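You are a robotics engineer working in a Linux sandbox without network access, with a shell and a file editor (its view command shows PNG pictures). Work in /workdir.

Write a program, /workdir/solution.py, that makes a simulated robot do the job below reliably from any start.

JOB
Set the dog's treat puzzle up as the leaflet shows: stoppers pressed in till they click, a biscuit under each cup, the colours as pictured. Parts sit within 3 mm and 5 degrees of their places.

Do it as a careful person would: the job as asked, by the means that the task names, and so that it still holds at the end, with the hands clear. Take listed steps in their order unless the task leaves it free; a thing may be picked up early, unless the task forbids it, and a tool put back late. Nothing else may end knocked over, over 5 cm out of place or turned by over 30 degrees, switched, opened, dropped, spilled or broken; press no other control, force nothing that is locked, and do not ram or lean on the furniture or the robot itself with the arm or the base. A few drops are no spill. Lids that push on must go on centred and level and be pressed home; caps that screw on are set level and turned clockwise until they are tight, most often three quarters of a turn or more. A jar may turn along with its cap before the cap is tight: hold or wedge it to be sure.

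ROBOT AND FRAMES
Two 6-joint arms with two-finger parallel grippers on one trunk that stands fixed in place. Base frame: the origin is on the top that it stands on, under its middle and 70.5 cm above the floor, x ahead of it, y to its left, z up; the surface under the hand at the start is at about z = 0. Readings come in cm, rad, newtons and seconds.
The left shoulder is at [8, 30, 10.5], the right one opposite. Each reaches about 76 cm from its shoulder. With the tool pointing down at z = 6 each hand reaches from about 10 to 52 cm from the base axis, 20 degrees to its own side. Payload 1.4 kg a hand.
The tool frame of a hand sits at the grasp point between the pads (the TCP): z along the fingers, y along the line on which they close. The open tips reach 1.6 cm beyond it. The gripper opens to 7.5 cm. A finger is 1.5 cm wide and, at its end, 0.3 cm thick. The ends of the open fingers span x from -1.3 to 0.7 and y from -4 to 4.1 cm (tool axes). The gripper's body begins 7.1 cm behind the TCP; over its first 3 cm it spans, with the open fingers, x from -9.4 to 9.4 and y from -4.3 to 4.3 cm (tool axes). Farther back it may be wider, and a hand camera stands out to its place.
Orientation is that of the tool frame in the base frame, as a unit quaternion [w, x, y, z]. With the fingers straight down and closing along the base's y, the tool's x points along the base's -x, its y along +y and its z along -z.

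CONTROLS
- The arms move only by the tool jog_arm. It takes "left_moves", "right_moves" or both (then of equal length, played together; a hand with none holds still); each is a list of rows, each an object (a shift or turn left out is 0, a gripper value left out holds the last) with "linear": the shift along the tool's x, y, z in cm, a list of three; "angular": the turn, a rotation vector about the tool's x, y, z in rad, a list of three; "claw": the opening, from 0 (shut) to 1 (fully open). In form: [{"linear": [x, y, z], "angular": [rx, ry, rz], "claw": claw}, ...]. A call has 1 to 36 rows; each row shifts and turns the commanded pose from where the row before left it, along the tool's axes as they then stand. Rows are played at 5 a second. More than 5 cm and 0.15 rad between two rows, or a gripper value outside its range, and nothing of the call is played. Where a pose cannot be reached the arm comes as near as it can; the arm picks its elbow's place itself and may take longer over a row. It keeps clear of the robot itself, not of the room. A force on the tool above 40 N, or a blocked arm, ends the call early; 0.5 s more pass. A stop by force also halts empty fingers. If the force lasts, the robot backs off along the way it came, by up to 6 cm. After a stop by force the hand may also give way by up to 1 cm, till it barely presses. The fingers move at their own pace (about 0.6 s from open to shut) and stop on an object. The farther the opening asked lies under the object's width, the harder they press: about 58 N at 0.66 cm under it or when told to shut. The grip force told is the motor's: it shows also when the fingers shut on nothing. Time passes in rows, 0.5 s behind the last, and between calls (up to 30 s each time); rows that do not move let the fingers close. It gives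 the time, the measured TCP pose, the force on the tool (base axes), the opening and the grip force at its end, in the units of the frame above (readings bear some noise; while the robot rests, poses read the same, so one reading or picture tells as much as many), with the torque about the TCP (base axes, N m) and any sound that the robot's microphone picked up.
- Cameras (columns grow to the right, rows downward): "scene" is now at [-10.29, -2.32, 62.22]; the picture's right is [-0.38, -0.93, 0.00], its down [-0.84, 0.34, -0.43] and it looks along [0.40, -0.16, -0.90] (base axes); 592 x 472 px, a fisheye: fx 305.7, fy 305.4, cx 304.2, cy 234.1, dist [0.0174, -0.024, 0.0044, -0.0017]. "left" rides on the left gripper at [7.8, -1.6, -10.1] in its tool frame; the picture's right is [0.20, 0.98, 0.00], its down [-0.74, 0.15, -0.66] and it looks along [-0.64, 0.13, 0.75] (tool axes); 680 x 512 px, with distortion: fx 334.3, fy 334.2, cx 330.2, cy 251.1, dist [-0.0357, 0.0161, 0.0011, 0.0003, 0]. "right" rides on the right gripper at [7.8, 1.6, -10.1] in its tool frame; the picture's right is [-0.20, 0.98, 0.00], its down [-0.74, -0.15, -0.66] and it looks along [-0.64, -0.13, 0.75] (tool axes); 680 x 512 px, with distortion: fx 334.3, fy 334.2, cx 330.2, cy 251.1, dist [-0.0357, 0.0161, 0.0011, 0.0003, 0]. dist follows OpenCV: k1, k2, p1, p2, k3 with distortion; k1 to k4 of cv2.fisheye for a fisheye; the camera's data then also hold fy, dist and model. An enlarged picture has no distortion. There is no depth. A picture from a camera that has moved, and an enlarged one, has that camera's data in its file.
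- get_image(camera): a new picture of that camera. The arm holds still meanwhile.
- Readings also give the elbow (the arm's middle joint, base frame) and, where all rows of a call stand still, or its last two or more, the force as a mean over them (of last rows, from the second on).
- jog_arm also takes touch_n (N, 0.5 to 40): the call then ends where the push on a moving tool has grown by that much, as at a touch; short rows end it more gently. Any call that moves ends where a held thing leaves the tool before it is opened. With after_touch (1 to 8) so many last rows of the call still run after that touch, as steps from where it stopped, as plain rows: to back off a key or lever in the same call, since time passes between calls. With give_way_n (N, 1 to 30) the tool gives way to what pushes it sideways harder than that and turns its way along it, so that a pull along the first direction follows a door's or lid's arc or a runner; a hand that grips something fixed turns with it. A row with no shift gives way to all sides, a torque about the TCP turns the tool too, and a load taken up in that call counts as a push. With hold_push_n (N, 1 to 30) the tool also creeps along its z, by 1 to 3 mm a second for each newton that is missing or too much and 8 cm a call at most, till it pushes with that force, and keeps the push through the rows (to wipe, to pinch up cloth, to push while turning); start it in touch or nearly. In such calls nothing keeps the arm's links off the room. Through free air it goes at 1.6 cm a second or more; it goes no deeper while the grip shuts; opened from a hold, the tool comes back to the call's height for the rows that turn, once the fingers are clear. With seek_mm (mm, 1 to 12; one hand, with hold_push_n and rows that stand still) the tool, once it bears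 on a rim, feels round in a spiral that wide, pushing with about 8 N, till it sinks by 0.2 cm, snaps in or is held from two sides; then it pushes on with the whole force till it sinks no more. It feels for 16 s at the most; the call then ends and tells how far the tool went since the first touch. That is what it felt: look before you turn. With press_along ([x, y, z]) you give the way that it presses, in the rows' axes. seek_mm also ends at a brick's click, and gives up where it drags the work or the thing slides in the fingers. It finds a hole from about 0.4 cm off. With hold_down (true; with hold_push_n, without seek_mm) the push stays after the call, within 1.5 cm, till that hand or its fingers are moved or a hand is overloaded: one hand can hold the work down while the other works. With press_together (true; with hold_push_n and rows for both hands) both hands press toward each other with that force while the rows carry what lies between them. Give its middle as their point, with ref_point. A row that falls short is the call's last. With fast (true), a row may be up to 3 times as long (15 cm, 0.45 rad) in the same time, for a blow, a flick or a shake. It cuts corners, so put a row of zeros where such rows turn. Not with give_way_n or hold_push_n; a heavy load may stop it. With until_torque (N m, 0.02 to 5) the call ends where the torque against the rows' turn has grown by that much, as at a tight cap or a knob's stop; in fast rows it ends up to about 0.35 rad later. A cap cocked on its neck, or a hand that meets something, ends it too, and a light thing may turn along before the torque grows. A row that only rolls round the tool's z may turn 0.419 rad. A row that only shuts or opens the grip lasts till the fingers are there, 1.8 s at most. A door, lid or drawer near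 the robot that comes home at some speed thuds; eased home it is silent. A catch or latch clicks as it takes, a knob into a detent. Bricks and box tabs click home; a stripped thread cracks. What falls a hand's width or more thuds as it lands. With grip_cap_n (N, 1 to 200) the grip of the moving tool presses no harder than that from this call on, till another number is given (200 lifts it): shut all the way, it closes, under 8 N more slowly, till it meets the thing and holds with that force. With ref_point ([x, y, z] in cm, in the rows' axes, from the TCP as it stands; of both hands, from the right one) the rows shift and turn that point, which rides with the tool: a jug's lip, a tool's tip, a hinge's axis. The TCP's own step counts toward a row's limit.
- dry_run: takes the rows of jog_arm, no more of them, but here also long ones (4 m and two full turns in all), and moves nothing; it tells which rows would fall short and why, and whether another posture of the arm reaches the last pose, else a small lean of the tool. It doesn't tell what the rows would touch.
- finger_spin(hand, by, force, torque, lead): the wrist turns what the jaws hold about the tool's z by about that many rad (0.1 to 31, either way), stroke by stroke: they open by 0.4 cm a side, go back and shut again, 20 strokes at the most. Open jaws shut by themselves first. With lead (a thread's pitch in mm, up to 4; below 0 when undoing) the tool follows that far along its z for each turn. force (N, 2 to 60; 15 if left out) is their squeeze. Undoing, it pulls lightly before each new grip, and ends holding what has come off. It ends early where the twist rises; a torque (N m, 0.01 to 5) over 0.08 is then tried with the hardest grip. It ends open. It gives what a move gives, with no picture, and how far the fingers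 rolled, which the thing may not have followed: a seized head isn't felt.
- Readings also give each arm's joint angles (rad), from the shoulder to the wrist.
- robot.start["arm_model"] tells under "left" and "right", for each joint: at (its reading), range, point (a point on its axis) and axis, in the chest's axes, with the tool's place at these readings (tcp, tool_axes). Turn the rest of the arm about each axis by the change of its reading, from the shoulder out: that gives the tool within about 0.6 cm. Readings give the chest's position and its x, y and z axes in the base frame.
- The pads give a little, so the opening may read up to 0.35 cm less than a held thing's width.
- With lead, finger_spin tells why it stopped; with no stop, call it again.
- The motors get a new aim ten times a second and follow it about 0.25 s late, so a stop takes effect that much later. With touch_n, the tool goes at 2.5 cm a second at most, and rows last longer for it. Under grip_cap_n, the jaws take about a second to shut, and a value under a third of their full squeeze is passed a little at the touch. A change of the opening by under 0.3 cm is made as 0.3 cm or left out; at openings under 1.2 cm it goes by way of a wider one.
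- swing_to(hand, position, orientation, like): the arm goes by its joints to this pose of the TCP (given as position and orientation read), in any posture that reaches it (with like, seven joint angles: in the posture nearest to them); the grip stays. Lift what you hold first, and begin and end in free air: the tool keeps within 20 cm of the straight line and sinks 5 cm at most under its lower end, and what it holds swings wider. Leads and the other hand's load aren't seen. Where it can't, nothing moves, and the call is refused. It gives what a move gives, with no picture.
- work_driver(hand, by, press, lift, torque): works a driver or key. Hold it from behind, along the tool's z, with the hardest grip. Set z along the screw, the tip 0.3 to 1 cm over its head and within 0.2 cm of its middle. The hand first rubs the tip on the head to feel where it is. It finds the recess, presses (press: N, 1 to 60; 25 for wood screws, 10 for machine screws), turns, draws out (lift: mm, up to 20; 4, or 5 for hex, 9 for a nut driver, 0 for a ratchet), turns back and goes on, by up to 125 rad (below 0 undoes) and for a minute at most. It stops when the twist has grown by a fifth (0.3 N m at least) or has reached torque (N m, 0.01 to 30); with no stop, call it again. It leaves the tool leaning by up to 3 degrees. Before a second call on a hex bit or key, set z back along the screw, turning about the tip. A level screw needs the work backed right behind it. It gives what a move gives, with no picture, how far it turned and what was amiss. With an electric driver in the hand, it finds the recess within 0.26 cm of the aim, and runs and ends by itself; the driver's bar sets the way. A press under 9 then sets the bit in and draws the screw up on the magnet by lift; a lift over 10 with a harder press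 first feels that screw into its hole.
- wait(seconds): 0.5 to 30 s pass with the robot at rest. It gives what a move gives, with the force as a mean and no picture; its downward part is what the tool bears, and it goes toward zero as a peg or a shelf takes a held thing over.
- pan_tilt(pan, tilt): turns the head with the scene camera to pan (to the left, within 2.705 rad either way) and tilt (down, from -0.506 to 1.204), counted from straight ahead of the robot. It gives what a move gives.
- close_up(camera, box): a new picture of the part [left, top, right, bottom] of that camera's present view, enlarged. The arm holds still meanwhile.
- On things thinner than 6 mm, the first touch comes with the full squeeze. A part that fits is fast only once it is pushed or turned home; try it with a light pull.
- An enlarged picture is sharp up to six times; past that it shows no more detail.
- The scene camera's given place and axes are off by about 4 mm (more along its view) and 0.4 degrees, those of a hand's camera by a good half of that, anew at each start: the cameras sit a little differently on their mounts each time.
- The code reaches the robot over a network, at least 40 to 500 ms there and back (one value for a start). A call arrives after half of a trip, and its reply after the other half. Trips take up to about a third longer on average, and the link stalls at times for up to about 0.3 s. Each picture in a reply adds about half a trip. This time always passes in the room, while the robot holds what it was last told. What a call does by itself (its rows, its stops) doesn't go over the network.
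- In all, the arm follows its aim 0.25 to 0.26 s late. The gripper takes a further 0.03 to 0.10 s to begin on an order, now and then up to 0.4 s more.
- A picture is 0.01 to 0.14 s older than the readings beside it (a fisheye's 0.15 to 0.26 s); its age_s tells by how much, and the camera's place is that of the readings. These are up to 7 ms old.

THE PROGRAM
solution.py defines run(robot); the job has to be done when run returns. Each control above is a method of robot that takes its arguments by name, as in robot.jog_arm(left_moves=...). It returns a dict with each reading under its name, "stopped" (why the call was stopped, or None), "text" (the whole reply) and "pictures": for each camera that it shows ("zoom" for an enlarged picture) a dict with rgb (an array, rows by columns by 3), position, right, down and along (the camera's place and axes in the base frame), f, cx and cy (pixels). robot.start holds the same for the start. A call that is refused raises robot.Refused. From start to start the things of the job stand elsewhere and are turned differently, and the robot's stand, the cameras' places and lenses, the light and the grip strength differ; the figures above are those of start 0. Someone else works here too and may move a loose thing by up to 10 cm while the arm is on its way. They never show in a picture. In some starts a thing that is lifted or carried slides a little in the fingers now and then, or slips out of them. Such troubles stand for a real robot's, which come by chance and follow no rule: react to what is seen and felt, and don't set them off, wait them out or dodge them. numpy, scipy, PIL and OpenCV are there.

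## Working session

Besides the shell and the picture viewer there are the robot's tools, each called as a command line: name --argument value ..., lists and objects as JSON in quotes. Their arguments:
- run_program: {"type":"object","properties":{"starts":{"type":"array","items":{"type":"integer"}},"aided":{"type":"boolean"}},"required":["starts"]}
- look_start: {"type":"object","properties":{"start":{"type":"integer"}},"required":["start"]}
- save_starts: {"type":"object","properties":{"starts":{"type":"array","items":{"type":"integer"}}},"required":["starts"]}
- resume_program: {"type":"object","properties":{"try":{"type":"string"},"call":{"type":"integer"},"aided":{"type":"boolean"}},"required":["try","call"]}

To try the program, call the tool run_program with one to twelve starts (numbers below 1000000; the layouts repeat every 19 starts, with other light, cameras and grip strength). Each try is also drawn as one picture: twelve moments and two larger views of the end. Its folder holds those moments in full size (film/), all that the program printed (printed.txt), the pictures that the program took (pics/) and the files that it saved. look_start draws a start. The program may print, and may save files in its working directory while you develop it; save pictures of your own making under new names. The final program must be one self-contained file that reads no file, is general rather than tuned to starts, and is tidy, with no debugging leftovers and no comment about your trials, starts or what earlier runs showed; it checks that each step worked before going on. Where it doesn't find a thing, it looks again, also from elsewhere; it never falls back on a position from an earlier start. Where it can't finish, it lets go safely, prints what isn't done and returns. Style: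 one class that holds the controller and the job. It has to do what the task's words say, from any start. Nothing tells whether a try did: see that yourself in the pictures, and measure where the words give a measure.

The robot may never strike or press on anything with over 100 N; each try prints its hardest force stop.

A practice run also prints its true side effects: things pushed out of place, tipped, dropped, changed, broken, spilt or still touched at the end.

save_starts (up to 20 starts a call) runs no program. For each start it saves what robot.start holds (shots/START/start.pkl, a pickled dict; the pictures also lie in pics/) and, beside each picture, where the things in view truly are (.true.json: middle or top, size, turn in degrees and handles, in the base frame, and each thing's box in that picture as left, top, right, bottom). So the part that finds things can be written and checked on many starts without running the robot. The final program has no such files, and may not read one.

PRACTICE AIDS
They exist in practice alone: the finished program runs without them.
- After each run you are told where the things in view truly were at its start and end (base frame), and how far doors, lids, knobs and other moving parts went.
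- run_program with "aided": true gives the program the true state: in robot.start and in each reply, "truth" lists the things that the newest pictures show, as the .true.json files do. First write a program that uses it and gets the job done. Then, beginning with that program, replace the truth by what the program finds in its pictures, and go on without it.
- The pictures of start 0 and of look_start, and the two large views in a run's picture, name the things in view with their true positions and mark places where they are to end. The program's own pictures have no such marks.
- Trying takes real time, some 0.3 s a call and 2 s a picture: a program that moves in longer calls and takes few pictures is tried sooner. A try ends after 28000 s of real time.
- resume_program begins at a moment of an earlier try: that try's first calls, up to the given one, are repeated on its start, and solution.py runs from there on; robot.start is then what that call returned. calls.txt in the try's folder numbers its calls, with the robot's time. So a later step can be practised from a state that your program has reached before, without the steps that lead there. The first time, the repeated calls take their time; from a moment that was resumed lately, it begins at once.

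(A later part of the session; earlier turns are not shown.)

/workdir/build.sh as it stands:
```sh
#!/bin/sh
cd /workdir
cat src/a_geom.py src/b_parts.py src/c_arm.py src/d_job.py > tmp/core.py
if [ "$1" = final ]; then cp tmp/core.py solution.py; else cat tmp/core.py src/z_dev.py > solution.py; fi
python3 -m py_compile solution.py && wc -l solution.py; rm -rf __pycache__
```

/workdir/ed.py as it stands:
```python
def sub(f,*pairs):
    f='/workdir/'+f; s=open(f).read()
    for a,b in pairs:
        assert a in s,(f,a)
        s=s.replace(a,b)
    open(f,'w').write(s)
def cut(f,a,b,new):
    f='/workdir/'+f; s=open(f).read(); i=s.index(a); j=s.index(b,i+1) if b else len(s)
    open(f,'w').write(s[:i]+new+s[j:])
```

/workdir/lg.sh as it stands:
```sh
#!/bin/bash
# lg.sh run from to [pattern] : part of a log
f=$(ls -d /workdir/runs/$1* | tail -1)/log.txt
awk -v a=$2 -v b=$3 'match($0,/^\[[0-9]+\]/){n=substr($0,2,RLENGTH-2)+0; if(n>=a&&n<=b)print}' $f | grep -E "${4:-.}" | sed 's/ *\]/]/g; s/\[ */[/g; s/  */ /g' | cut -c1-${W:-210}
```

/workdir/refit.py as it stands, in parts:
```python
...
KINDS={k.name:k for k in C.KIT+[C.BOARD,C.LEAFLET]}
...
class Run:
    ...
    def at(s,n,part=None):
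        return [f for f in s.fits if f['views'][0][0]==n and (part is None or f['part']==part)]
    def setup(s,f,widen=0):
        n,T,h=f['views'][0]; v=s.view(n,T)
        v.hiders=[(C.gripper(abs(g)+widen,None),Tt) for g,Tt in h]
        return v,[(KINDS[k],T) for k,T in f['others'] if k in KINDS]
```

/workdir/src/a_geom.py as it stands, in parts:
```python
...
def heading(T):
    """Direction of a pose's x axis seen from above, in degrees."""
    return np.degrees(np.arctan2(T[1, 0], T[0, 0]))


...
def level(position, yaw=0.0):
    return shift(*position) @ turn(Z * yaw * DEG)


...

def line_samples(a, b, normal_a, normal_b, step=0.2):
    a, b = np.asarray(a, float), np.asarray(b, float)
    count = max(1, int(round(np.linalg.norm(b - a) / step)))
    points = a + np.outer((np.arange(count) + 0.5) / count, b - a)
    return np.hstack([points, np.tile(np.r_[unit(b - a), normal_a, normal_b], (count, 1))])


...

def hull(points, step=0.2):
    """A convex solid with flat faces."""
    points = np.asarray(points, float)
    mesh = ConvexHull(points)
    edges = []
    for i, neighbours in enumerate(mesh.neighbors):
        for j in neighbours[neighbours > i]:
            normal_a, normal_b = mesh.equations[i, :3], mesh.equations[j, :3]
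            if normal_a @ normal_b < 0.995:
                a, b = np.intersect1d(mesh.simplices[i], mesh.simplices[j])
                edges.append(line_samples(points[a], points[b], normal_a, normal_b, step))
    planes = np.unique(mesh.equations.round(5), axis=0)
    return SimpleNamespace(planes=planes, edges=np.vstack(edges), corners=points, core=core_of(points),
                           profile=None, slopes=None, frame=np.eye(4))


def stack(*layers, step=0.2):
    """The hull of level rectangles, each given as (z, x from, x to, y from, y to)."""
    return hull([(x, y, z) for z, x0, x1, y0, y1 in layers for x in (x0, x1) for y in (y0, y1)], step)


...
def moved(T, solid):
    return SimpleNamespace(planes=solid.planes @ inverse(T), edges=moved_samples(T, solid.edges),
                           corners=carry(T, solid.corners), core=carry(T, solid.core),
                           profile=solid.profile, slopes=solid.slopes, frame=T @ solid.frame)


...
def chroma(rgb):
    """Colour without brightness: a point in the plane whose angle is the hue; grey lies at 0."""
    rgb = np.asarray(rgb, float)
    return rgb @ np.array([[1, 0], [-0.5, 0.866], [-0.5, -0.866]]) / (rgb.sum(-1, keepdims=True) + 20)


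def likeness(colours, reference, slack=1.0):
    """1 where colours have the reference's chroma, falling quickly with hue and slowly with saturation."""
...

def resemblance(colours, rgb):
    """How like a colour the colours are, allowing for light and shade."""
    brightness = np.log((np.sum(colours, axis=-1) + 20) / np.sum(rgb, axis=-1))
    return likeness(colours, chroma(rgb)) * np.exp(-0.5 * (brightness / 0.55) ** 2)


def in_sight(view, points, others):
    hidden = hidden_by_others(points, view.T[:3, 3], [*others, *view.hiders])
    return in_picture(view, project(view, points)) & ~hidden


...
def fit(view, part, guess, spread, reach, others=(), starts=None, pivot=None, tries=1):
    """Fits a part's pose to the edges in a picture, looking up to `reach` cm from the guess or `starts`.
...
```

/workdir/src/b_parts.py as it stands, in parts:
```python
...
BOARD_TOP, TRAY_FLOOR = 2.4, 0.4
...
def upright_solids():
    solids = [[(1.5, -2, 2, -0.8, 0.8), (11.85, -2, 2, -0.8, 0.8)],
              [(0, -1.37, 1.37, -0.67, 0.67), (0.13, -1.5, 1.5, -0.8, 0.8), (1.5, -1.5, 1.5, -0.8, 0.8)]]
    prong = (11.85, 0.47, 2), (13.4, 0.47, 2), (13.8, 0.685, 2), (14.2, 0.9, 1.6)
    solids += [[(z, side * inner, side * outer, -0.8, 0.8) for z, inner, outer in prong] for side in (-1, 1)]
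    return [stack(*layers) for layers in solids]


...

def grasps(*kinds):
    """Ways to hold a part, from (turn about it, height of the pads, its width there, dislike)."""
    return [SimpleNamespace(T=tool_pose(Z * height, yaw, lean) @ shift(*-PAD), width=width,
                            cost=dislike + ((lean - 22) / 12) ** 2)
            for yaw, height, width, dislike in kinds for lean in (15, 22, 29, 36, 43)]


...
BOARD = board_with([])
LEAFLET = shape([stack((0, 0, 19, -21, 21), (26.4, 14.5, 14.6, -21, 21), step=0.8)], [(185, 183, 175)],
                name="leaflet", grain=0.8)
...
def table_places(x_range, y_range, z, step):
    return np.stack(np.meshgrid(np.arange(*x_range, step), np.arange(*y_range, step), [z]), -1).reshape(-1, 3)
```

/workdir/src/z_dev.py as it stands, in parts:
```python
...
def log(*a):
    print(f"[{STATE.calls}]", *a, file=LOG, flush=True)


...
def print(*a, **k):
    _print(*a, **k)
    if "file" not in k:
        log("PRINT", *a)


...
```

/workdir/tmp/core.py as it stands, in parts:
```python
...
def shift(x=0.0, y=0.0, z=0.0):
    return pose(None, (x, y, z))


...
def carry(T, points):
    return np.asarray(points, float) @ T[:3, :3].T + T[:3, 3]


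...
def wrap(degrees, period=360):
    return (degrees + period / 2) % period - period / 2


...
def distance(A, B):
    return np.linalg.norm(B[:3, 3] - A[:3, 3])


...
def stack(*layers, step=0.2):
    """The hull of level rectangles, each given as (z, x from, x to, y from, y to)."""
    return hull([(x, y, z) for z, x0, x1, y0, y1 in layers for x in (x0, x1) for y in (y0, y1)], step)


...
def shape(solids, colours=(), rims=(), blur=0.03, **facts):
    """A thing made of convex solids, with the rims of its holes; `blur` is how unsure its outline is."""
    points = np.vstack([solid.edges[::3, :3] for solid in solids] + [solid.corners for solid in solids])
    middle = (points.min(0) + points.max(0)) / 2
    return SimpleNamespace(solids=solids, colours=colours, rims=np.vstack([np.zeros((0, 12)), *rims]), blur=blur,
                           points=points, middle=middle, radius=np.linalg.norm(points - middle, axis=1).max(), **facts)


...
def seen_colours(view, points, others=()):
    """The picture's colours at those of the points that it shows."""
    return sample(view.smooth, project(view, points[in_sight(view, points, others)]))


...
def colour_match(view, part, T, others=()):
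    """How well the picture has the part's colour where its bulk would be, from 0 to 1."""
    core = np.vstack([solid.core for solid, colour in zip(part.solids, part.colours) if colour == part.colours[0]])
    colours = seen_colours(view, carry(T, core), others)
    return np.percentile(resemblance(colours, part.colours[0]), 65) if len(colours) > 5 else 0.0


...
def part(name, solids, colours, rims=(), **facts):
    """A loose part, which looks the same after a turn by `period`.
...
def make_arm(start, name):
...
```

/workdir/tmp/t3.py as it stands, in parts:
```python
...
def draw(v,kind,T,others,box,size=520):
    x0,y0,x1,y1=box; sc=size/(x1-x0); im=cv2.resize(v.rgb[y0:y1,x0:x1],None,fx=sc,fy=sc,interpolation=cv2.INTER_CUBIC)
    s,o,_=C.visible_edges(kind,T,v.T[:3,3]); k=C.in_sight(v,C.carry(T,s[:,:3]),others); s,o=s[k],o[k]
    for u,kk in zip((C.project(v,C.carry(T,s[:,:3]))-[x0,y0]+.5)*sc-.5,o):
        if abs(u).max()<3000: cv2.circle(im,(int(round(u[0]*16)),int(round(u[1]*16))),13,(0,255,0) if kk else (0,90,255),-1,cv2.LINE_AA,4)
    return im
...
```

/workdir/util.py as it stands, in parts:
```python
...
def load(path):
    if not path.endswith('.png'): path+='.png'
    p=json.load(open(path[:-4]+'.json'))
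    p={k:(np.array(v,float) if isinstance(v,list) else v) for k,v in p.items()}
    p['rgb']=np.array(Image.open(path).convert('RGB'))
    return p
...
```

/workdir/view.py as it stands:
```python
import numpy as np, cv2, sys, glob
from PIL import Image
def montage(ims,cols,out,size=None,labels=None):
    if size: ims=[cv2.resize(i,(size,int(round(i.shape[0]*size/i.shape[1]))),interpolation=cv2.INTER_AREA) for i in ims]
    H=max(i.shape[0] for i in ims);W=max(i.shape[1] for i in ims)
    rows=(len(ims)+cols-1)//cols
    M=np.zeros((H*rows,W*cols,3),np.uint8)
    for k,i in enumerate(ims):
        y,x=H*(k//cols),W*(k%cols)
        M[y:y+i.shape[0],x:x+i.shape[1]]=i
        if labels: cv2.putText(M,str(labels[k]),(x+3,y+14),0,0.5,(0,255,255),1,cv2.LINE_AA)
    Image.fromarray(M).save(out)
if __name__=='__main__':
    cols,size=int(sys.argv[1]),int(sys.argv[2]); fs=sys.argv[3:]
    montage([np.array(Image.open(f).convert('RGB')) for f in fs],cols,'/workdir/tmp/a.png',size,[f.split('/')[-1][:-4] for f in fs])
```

View /workdir/tmp/a.png

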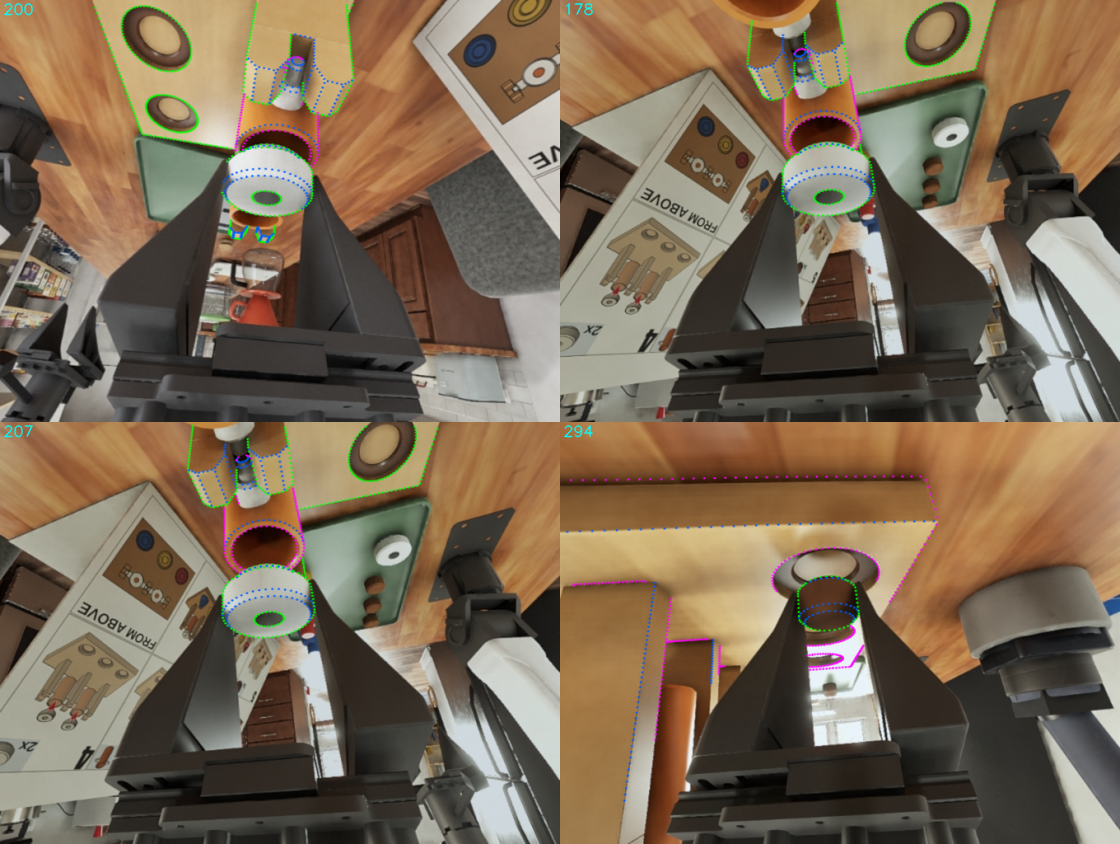

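```bash
cd /workdir && W=130 ./lg.sh 043_start17 10 10 "biscuit.*col 0.9"; W=150 ./lg.sh 043_start17 295 366 "PRINT|PLAN|STEP|CONF|biscuit share 0.[4-9].*sight (1.00|0.[5-9])" | cut -c1-100 | head -40; python3 - <<'E'
import json,glob
for f in sorted(glob.glob('/workdir/shots/*/pics/*scene*.true.json'))[:1]+sorted(glob.glob('/workdir/shots/*/pics/*right*.true.json'))[:1]:
    d=json.load(open(f)); d=d if isinstance(d,list) else d.get('things',d)
    for t in d:
        if 'tray' in str(t.get('name')) or 'mill' in str(t.get('name')) : print(t)
E
```

```text
[10] fit biscuit share 0.58 sight 1.00 col 0.97 at [19.35 27.36 0.28] yaw 0.0 tilt 0.1 d [-0.01 -0.24 -0.12 -0.05 -0. -0.]
[10] fit biscuit share 0.52 sight 1.00 col 0.96 at [19.71 33.56 0.28] yaw -0.0 tilt 0.0 d [-0.04 -0.28 -0.12 -0.04 0.02 -0.]
[301] fit biscuit share 0.51 sight 1.00 col 0.96 at [19.7 33.6 0.26] yaw 0.0 tilt 0.0 d [-0.05 -0.24
[321] fit biscuit share 0.60 sight 1.00 col 0.92 at [16.69 -11.03 18.84] yaw 21.7 tilt 0.9 d [0. 0. 
[323] fit biscuit share 0.54 sight 1.00 col 0.75 at [16.31 -10.73 4.68] yaw 22.2 tilt 0.3 d [0. 0. -
[325] fit biscuit share 0.46 sight 1.00 col 0.70 at [16.3 -10.66 2.98] yaw 21.8 tilt 0.6 d [0. 0.01 
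[331] fit biscuit share 0.55 sight 0.51 col 0.98 at [16.45 -10.69 1.51] yaw -8.4 tilt 0.4 d [0.08 0.
[331] CONFIRM biscuit [0.08 0. -0.02 -0.1 -0.05 -0.]
[331] STEP biscuit [-5. 0. 1.52]
[331] PLAN biscuit [19.7 33.6 0.26] left yaw 75 lean 15 1.3s
[335] fit biscuit share 0.63 sight 1.00 col 0.99 at [17.42 29.41 0.25] yaw 0.0 tilt 0.2 d [-0.04 0.0
[335] fit biscuit share 0.64 sight 1.00 col 0.93 at [19.29 40.25 0.33] yaw 0.0 tilt 0.1 d [-0.11 -0.
[335] PLAN biscuit [19.29 40.25 0.33] left yaw 75 lean 15 1.0s
[337] fit biscuit share 0.67 sight 1.00 col 0.99 at [19.18 40.23 0.22] yaw 0.0 tilt 0.5 d [-0.11 -0.
[340] fit biscuit share 0.66 sight 1.00 col 0.95 at [19.21 40.22 0.24] yaw 0.0 tilt 0.8 d [0.03 -0.0
[345] fit biscuit share 0.63 sight 1.00 col 0.88 at [19.07 40.24 2.94] yaw -0.1 tilt 1.3 d [-0. 0. -
[348] fit biscuit share 0.63 sight 1.00 col 0.79 at [17.67 -2.44 19.05] yaw -173.1 tilt 0.3 d [0. -0
[350] fit biscuit share 0.53 sight 1.00 col 0.86 at [17.57 -2.87 4.76] yaw -173.5 tilt 0.8 d [0. -0.
[352] fit biscuit share 0.63 sight 1.00 col 0.87 at [17.44 -2.83 2.85] yaw -173.3 tilt 0.4 d [0. -0.
[358] fit biscuit share 0.55 sight 0.52 col 0.88 at [17.38 -2.74 1.48] yaw -7.9 tilt 0.4 d [-0.11 0.
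[358] CONFIRM biscuit [-0.11 0.11 -0.1 -0.04 -0.01 0.]
[358] STEP biscuit [-5. 8.3 1.52]
[358] PRINT Setback: no biscuit is to be seen
[366] fit biscuit share 0.55 sight 1.00 col 0.98 at [16.6 24.2 0.28] yaw 0.0 tilt 0.0 d [-0.03 0.11 
[366] PLAN biscuit [16.6 24.2 0.28] right yaw 60 lean 22 1.2s
{'name': 'treat tray', 'centre': [29.8, 24.1, 0.6], 'size': [30.0, 22.0, 1.2], 'yaw': -84.0, 'tilt': 0, 'foot_top_z': [0.0, 1.2], 'box': [93, 182, 213, 306]}
{'name': 'treat tray', 'centre': [29.8, 24.1, 0.6], 'size': [30.0, 22.0, 1.2], 'yaw': -84.0, 'tilt': 0, 'foot_top_z': [0.0, 1.2]}
```

View /workdir/runs/043_start8/film/11_665s.png

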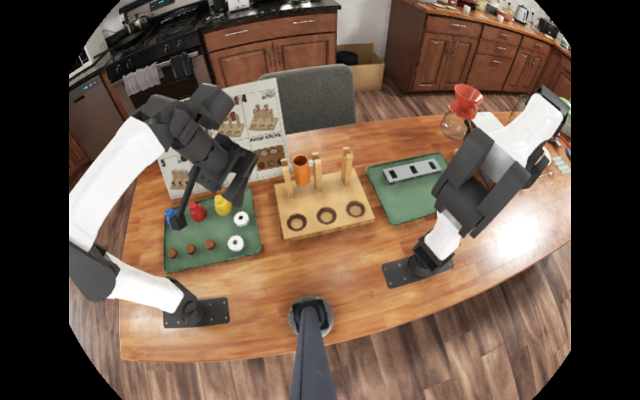

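```bash
cd /workdir && python3 - <<'E'
import json,glob
seen=set()
for f in sorted(glob.glob('/workdir/shots/*/pics/*.true.json')):
    d=json.load(open(f)); d=d if isinstance(d,list) else d.get('things',d)
    for t in d:
        k=(t.get('name'),tuple(t.get('size',[])))
        if k not in seen and 'tray' in k[0]: seen.add(k); print(t)
E
cat > tmp/t7.py <<'E'
import sys; sys.path.insert(0,'/workdir')
from refit import *
import glob,collections
rows=collections.defaultdict(list)
for d in sorted(glob.glob('/workdir/runs/04[1-3]*')):
    r=Run(d.split('/')[-1])
    for f in r.fits:
        if f['part'] in KINDS and f['pivot'] is None and f['tries'] in (3,5) and f['share']>0.5 and f['part'] not in('board','leaflet'):
            if f['tries']==3 and f['views'][0][0]>14: continue
            v,others=r.setup(f); k=KINDS[f['part']]
            core=np.vstack([s.core for s,c in zip(k.solids,k.colours) if c==k.colours[0]])
            col=C.seen_colours(v,C.carry(f['T'],core),others)
            if len(col)>20: rows[k.name].append((C.colour_match(v,k,f['T'],others),d[-11:],f['views'][0][0],np.median(col,0).round(),np.percentile(col,85,axis=0).round()))
for k,v in rows.items():
    v.sort(key=lambda x:x[0]); print(k,len(v),'median col %.2f'%np.median([x[0] for x in v]),KINDS[k].colours[0],np.median([x[3] for x in v],0))
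    for x in v[:4]: print('   %.2f'%x[0],*x[1:])
E
python3 tmp/t7.py
```

```text
{'name': 'treat tray', 'centre': [29.8, 24.1, 0.6], 'size': [30.0, 22.0, 1.2], 'yaw': -84.0, 'tilt': 0, 'foot_top_z': [0.0, 1.2], 'box': [-22, -14, 562, 166]}
{'name': 'upright tray', 'centre': [31.2, -42.5, 1.0], 'size': [30.0, 22.0, 2.0], 'yaw': -89.0, 'tilt': 0, 'foot_top_z': [0.0, 2.0]}
stopper 71 median col 0.96 (225, 224, 220) [229. 228. 222.]
   0.87 /041_start4 10 [237. 247. 252.] [240. 249. 254.]
   0.88 /041_start4 10 [236. 246. 251.] [239. 248. 253.]
   0.90 043_start13 10 [241. 247. 254.] [243. 248. 255.]
   0.90 043_start13 10 [241. 247. 254.] [242. 248. 255.]
biscuit 100 median col 0.95 (135, 88, 58) [134.  88.  55.]
   0.76 043_start14 10 [191. 128.  85.] [198. 137.  91.]
   0.77 042_start11 10 [196. 124.  79.] [207. 133.  84.]
   0.82 043_start14 10 [185. 123.  81.] [190. 128.  85.]
   0.82 042_start11 10 [185. 117.  74.] [191. 121.  77.]
red cup 33 median col 0.92 (180, 60, 50) [208.  76.  65.]
   0.68 043_start14 10 [239. 103.  91.] [245. 113. 102.]
   0.70 042_start11 10 [254.  99.  84.] [255. 110.  96.]
   0.74 043_start16 10 [248.  95.  81.] [252. 106.  92.]
   0.81 042_start10 10 [227.  88.  73.] [233. 100.  84.]
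yellow cup 33 median col 0.94 (215, 185, 70) [238. 209.  88.]
   0.49 042_start11 10 [255. 255. 110.] [255. 255. 126.]
   0.69 043_start14 10 [254. 242. 118.] [255. 249. 142.]
   0.75 043_start14 331 [255. 242. 113.] [255. 254. 147.]
   0.75 043_start16 10 [255. 239. 103.] [255. 246. 113.]
blue cup 32 median col 0.93 (60, 100, 165) [ 74.  118.  188.5]
   0.69 043_start14 10 [ 99. 155. 226.] [110. 167. 236.]
   0.69 043_start14 308 [ 99. 159. 240.] [120. 185. 254.]
   0.75 042_start11 10 [ 97. 150. 228.] [113. 165. 244.]
   0.78 042_start10 10 [ 88. 135. 194.] [103. 148. 205.]
upright 87 median col 0.90 (205, 165, 105) [182. 140.  89.]
   0.18 042_start10 14 [157.  96.  59.] [173. 107.  66.]
   0.18 043_start17 14 [165. 100.  57.] [169. 105.  61.]
   0.21 042_start11 14 [180. 108.  67.] [195. 121.  74.]
   0.25 043_start13 14 [154.  97.  65.] [168. 111.  74.]
bottle 60 median col 0.93 (205, 122, 52) [199.5 126.5  55.5]
   0.59 /043_start6 157 [245. 180.  89.] [253. 238. 230.]
   0.60 /043_start6 104 [236. 179.  88.] [250. 216. 192.]
   0.61 /042_start6 169 [245. 182.  88.] [254. 241. 233.]
   0.61 /043_start6 128 [251. 186.  88.] [255. 238. 228.]
```

```bash
cd /workdir && python3 - <<'E'
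from ed import *
cut('src/a_geom.py','def resemblance(','def in_sight(','''def resemblance(colours, rgb):
    """How like a colour the colours are, allowing for light, shade and overexposed channels."""
    rgb, full = np.asarray(rgb, float), colours > 246
    gain = (colours * ~full).sum(-1, keepdims=True) / np.maximum((rgb * ~full).sum(-1, keepdims=True), 1)
    colours = np.where(full, np.maximum(colours, gain * rgb), colours)
    brightness = np.log((colours.sum(-1) + 20) / rgb.sum(-1))
    return likeness(colours, chroma(rgb)) * np.exp(-0.5 * (brightness / 0.55) ** 2)


''')
E
./build.sh; cat > tmp/t8.py <<'E'
import sys,time; sys.path.insert(0,'/workdir'); sys.path.insert(0,'/workdir/tmp')
from t3 import *
r=Run('043_start12'); ims=[]
for n in (12,36,42):
    f=r.at(n,'upright')[0]; v,others=r.setup(f)
    for x,y in (35.3,-34.7),(35.7,-42.2),(36.1,-49.7):
        res=C.fit(v,C.UPRIGHT,C.level((x,y,0.4),3),(1,1,.25,.4,.4,10),0.75,[],tries=3)
        print(n,'share %.2f score %.2f sight %.2f col %.2f'%(res.share,res.score,res.sight,C.colour_match(v,C.UPRIGHT,res.T)),res.T[:3,3],C.heading(res.T).round())
    for f in r.at(n,'upright'):
        if f['share']>0.42:
            v,others=r.setup(f); res=C.fit(v,C.UPRIGHT,f['T'],(1,1,.25,.4,.4,10),0.2,others)
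            print('   logged share %.2f score %.2f sight %.2f col %.2f'%(res.share,res.score,res.sight,C.colour_match(v,C.UPRIGHT,res.T,others)),res.T[:3,3],C.heading(res.T).round())
E
python3 tmp/t8.py
```

```text
1504 solution.py
12 share 0.54 score 0.66 sight 1.00 col 0.74 [ 35.33 -34.75   0.29] 3.0
12 share 0.53 score 0.61 sight 1.00 col 0.68 [ 35.63 -42.19   0.41] 3.0
12 share 0.14 score 0.16 sight 1.00 col 0.36 [ 36.06 -49.65   0.37] 2.0
   logged share 0.51 score 0.51 sight 1.00 col 0.75 [ 35.52 -34.1    0.42] -21.0
   logged share 0.53 score 0.61 sight 1.00 col 0.68 [ 35.62 -42.19   0.43] 3.0
   logged share 0.45 score 0.45 sight 1.00 col 0.69 [ 37.02 -35.03   0.26] -20.0
   logged share 0.48 score 0.48 sight 1.00 col 0.72 [ 34.25 -33.31   0.63] -22.0
36 share 0.49 score 0.55 sight 1.00 col 0.82 [ 34.84 -34.86  -0.03] 3.0
36 share 0.50 score 0.54 sight 0.76 col 0.88 [ 35.05 -42.33   0.23] 3.0
36 share 0.52 score 0.58 sight 1.00 col 0.90 [ 35.47 -49.88   0.26] 3.0
   logged share 0.48 score 0.55 sight 1.00 col 0.91 [ 36.03 -50.33   0.56] 5.0
   logged share 0.61 score 0.77 sight 0.49 col 0.74 [ 34.87 -34.88  -0.1 ] 3.0
   logged share 0.48 score 0.59 sight 0.62 col 0.69 [ 36.09 -35.23   0.09] -5.0
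   logged share 0.52 score 0.60 sight 1.00 col 0.90 [ 35.49 -49.9    0.23] 3.0
42 share 0.44 score 0.53 sight 1.00 col 0.70 [ 34.95 -35.15   0.26] 3.0
42 share 0.50 score 0.57 sight 0.95 col 0.84 [ 35.23 -42.66   0.34] 2.0
42 share 0.38 score 0.44 sight 1.00 col 0.87 [ 35.5  -50.02   0.49] 4.0
   logged share 0.55 score 0.59 sight 0.99 col 0.50 [ 33.46 -33.52   1.44] -25.0
   logged share 0.42 score 0.48 sight 0.75 col 0.85 [ 37.87 -38.92   0.36] -39.0
   logged share 0.63 score 0.66 sight 0.44 col 0.00 [ 35.34 -42.74   0.33] 14.0
```

```bash
cd /workdir && cat > tmp/t9.py <<'E'
import sys,time; sys.path.insert(0,'/workdir'); sys.path.insert(0,'/workdir/tmp')
from refit import *
TR={'043_start6':(36.9,-40.2,0),'043_start8':(35.9,-40.8,3),'043_start12':(35.7,-42.2,3),'043_start13':(36.9,-40.2,0),'043_start14':(36.2,-42.1,2),'043_start15':(35.7,-41.0,3),'043_start16':(36.1,-44.6,3),'043_start17':(31.9,-35.2,0)}
def model(steps):
    solids = [[(1.5, -2, 2, -0.8, 0.8), (11.85, -2, 2, -0.8, 0.8)],[(0, -1.37, 1.37, -0.67, 0.67), (0.13, -1.5, 1.5, -0.8, 0.8), (1.5, -1.5, 1.5, -0.8, 0.8)]]
    prong = (11.85, 0.47, 2), (13.4, 0.47, 2), (13.8, 0.685, 2), (14.2, 0.9, 1.6)
    solids += [[(z, side * inner, side * outer, -0.8, 0.8) for z, inner, outer in prong] for side in (-1, 1)]
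    return C.part('upright',[C.stack(*l,step=s) for l,s in zip(solids,steps)],[C.WOOD]*4,period=180)
M=[C.UPRIGHT,model((0.4,0.2,0.1,0.1)),model((0.6,0.2,0.1,0.1))]
rack=C.shape([C.stack((0,-2.2,2.2,-11,11),(1.95,-2.2,2.2,-11,11))])
T_,F_=[],[]
for name,(x,y,yaw) in TR.items():
    r=Run(name); R=C.level((x,y,0.4),yaw); truth=[R@C.shift(y=d) for d in (-7.5,0,7.5)]; hid=[(rack,C.level((x,y,0),yaw))]
    for n in sorted({f['views'][0][0] for f in r.fits if f['part']=='upright' and f['pivot'] is None and f['views'][0][0]<=42}):
        fs=[f for f in r.at(n,'upright') if f['pivot'] is None]; v,others=r.setup(fs[0]); others=[o for o in others if o[0] is not C.UPRIGHT]
        cands=[(f['T'],0) for f in fs if f['share']>0.35]+[(T,1) for T in truth]
        for T,true in cands:
            rs=[C.fit(v,m,T,(1,1,.25,.4,.4,10),0.75 if true else 0.3,others+hid,tries=3 if true else 1) for m in M]
            good=any(C.distance(rs[0].T,t)<1.1 and abs(C.wrap(C.heading(rs[0].T)-yaw,180))<7 for t in truth)
            col=C.colour_match(v,C.UPRIGHT,rs[0].T,others)
            if rs[0].sight<0.6 or col<0.5 or good!=bool(true): continue
            (T_ if true else F_).append([q for s in rs for q in (s.share,s.score)]+[col,n])
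T_,F_=np.array(T_),np.array(F_); T_=T_[T_[:,0]>0.33]
print(len(T_),len(F_)); print('true 5/25/50',*np.percentile(T_,[5,25,50],axis=0),sep='\n'); print('false 50/75/95/100',*np.percentile(F_,[50,75,95,100],axis=0),sep='\n')
E
python3 tmp/t9.py
```

```text
66 51
true 5/25/50
[ 0.45  0.51  0.44  0.51  0.43  0.51  0.69 12.  ]
[ 0.52  0.57  0.51  0.59  0.51  0.58  0.8  14.  ]
[ 0.57  0.64  0.56  0.65  0.56  0.66  0.89 36.  ]
false 50/75/95/100
[ 0.45  0.47  0.36  0.36  0.33  0.34  0.84 12.  ]
[ 0.5   0.52  0.4   0.41  0.39  0.39  0.94 35.5 ]
[ 0.65  0.71  0.62  0.72  0.61  0.71  0.97 36.  ]
[ 0.74  0.86  0.74  0.89  0.74  0.9   0.98 42.  ]
```

```bash
cd /workdir && cat tmp/p1.py | head -30; cat > tmp/t10.py <<'E'
import sys,time; sys.path.insert(0,'/workdir'); sys.path.insert(0,'/workdir/tmp')
from t3 import *
S=pickle.load(open('/workdir/runs/043_start8/states.pkl','rb')); s=list(S.values())[0]
arm=C.make_arm(s['start'],'right'); print(np.degrees(arm.limits), arm.points, arm.axes)
r=Run('043_start8'); print([(n,f.split('/')[-1]) for n,f in r.files.items() if n>138][:12])
E
python3 tmp/t10.py
```

```text
import sys,time; sys.path.insert(0,'/workdir')
from layouts import *
for n in map(int,sys.argv[1:]):
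    j=make(n)
    steps=[(C.UPRIGHT,s) for s in C.MORTISES]+[(C.BOTTLE,s) for s in C.CRADLES]+[(C.STOPPER,s@C.MOUTH) for s in C.CRADLES]+[(C.BISCUIT,s) for s in C.WELLS[::-1]]+list(zip(C.CUPS,C.WELLS))[::-1]
    o=[]
    for kind,seat in steps:
        items=[i for i in j.loose if i.kind is kind]
        if not items: o.append('-'); j.placed.append(NS(kind=kind,seat=seat)); continue
        it=min(items,key=lambda i:C.distance(i.T,j.board.T@seat))
        try:
            arm,g=j.plan(it,seat)
            T=it.T@g.T
            hand=C.gripper(g.width+.8,arm.side)
            c,tw=j.best_turn(arm,kind,j.board.T@seat,g,0.8,kind.hover,j.things(it,j.board))
            P=j.board.T@seat@tw@g.T
            r1=C.clearance([(C.gripper(g.width+2,arm.side),T)],j.things(it)+C.ROBOT); r2=C.clearance([(hand,P)],j.things(it,j.board)+C.ROBOT)
            q=C.solve(arm,P); m=np.minimum(q-arm.limits[0],arm.limits[1]-q); q1=C.solve(arm,T); m1=np.minimum(q1-arm.limits[0],arm.limits[1]-q1)
            o.append('%s%s l%.0f y%.0f/%.0f r%.1f/%.1f m%.2f/%.2f'%(kind.name[:2],arm.name[0].upper(),180-C.tilt(T),C.wrap(C.heading(T)+180),C.wrap(C.heading(P)+180),r1,r2,m1.min(),m.min()))
        except RuntimeError as e: o.append(kind.name[:2]+' FAIL')
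        j.forget(it); j.placed.append(NS(kind=kind,seat=seat))
    print(n,'\n   '.join(' | '.join(x) for x in (o[:5],o[5:10],o[10:])),flush=True)
[[-148.  -88.    2.  -88.    2. -118.]
 [ 173.  118.  175.   88.  178.  118.]] [[  6.01 -29.99   6.41]
 [  8.01 -29.99  10.5 ]
 [ 19.51 -30.01  34.27]
 [ 44.66 -30.05  36.2 ]
 [ 48.45 -30.06  28.72]
 [ 44.43 -30.08  25.27]] [[ 0.    0.    1.  ]
 [ 0.    1.    0.  ]
 [ 0.    1.    0.  ]
 [ 0.    1.    0.  ]
 [-1.    0.    0.02]
 [-0.02 -0.01 -1.  ]]
[(142, '170_zoom.png'), (144, '172_zoom.png'), (146, '175_zoom.png'), (148, '177_zoom.png'), (150, '179_right.png'), (152, '181_right.png'), (154, '184_right.png'), (157, '188_left.png'), (159, '190_left.png'), (164, '196_zoom.png'), (166, '198_zoom.png'), (168, '200_zoom.png')]
```

```bash
cd /workdir && python3 - <<'E'
from ed import *
sub('src/a_geom.py',
('''def line_samples(a, b, normal_a, normal_b, step=0.2):
    a, b = np.asarray(a, float), np.asarray(b, float)
    count = max(1, int(round(np.linalg.norm(b - a) / step)))''','''def line_samples(a, b, normal_a, normal_b, step=0.2, most=200):
    a, b = np.asarray(a, float), np.asarray(b, float)
    count = int(np.clip(round(np.linalg.norm(b - a) / step), 1, most))'''),
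('def hull(points, step=0.2):','def hull(points, **spacing):'),
('normal_a, normal_b, step))','normal_a, normal_b, **spacing))'),
('def stack(*layers, step=0.2):','def stack(*layers, **spacing):'),
('for y in (y0, y1)], step)','for y in (y0, y1)], **spacing)'))
sub('src/b_parts.py',('return [stack(*layers) for layers in solids]','return [stack(*layers, step=0.11, most=24) for layers in solids]'),
('''def grasps(''','''def tray(name, *rack):
    """A tray's rim, with the rails of a rack that stands in it; its floor lies at TRAY_FLOOR."""
    sides = [((0, 9.9, 10.3, -13.5, 13.5), (1.2, 10.5, 11, -13.5, 13.5)), ((0, -9.5, 9.5, 13.9, 14.3), (1.2, -9.5, 9.5, 14.5, 15))]
    solids = [moved(level((0, 0, 0), yaw), stack(*side, step=0.6)) for side in sides for yaw in (0, 180)]
    solids += [stack((TRAY_FLOOR, *rail), (2, *rail), step=0.6) for rail in rack]
    return shape(solids, [(110, 145, 110)] * 4 + [(175, 175, 178)] * len(rack), name=name, grain=0.5)


def grasps('''),
('''LEAFLET = shape(''','''TRAYS = [tray("upright tray", (2.6, 3.6, -10.5, 10.5), (6.8, 7.8, -10.5, 10.5)), tray("treat tray")]
LEAFLET = shape('''))
E
./build.sh; cat > tmp/t11.py <<'E'
import sys,time; sys.path.insert(0,'/workdir'); sys.path.insert(0,'/workdir/tmp')
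from t3 import *
r=Run('043_start8'); ims=[]
for n,k,T in ((150,0,C.level((30.7,-41.1,0),3)),(146,0,C.level((30.7,-41.1,0),3)),(144,1,C.level((30.0,24.8,0),3))):
    f=r.at(n)[0]; v,others=r.setup(f); kind=C.TRAYS[k]
    res=C.fit(v,kind,T,(1,1,.3,.5,.5,2),0.8,others,tries=3); print(res.share,res.sight,res.T[:3,3],C.heading(res.T),C.colour_match(v,kind,res.T,others), np.median(C.seen_colours(v,C.carry(res.T,C.table_places((-9,9),(-13,13),0.4,1)),others),0))
    ims.append(draw(v,kind,res.T,others,(0,0,*v.size),760 if n==150 else 570))
montage(ims,3,'/workdir/tmp/a.png',660,[0,1,2])
E
python3 tmp/t11.py
```

```text
1513 solution.py
0.1552153569832965 0.7378048780487805 [ 30.62 -41.34   0.06] 3.526010600168138 0.8060319757061305 [114.35 138.29 107.06]
0.1967862962742494 1.0 [ 30.54 -41.01  -0.25] 2.5121592065846214 0.7546051885768271 [59.92 60.04 57.41]
0.37638496410709055 1.0 [29.5  24.47  0.03] 3.2676311933414546 0.6995951672278585 [81.12 97.07 73.79]
```

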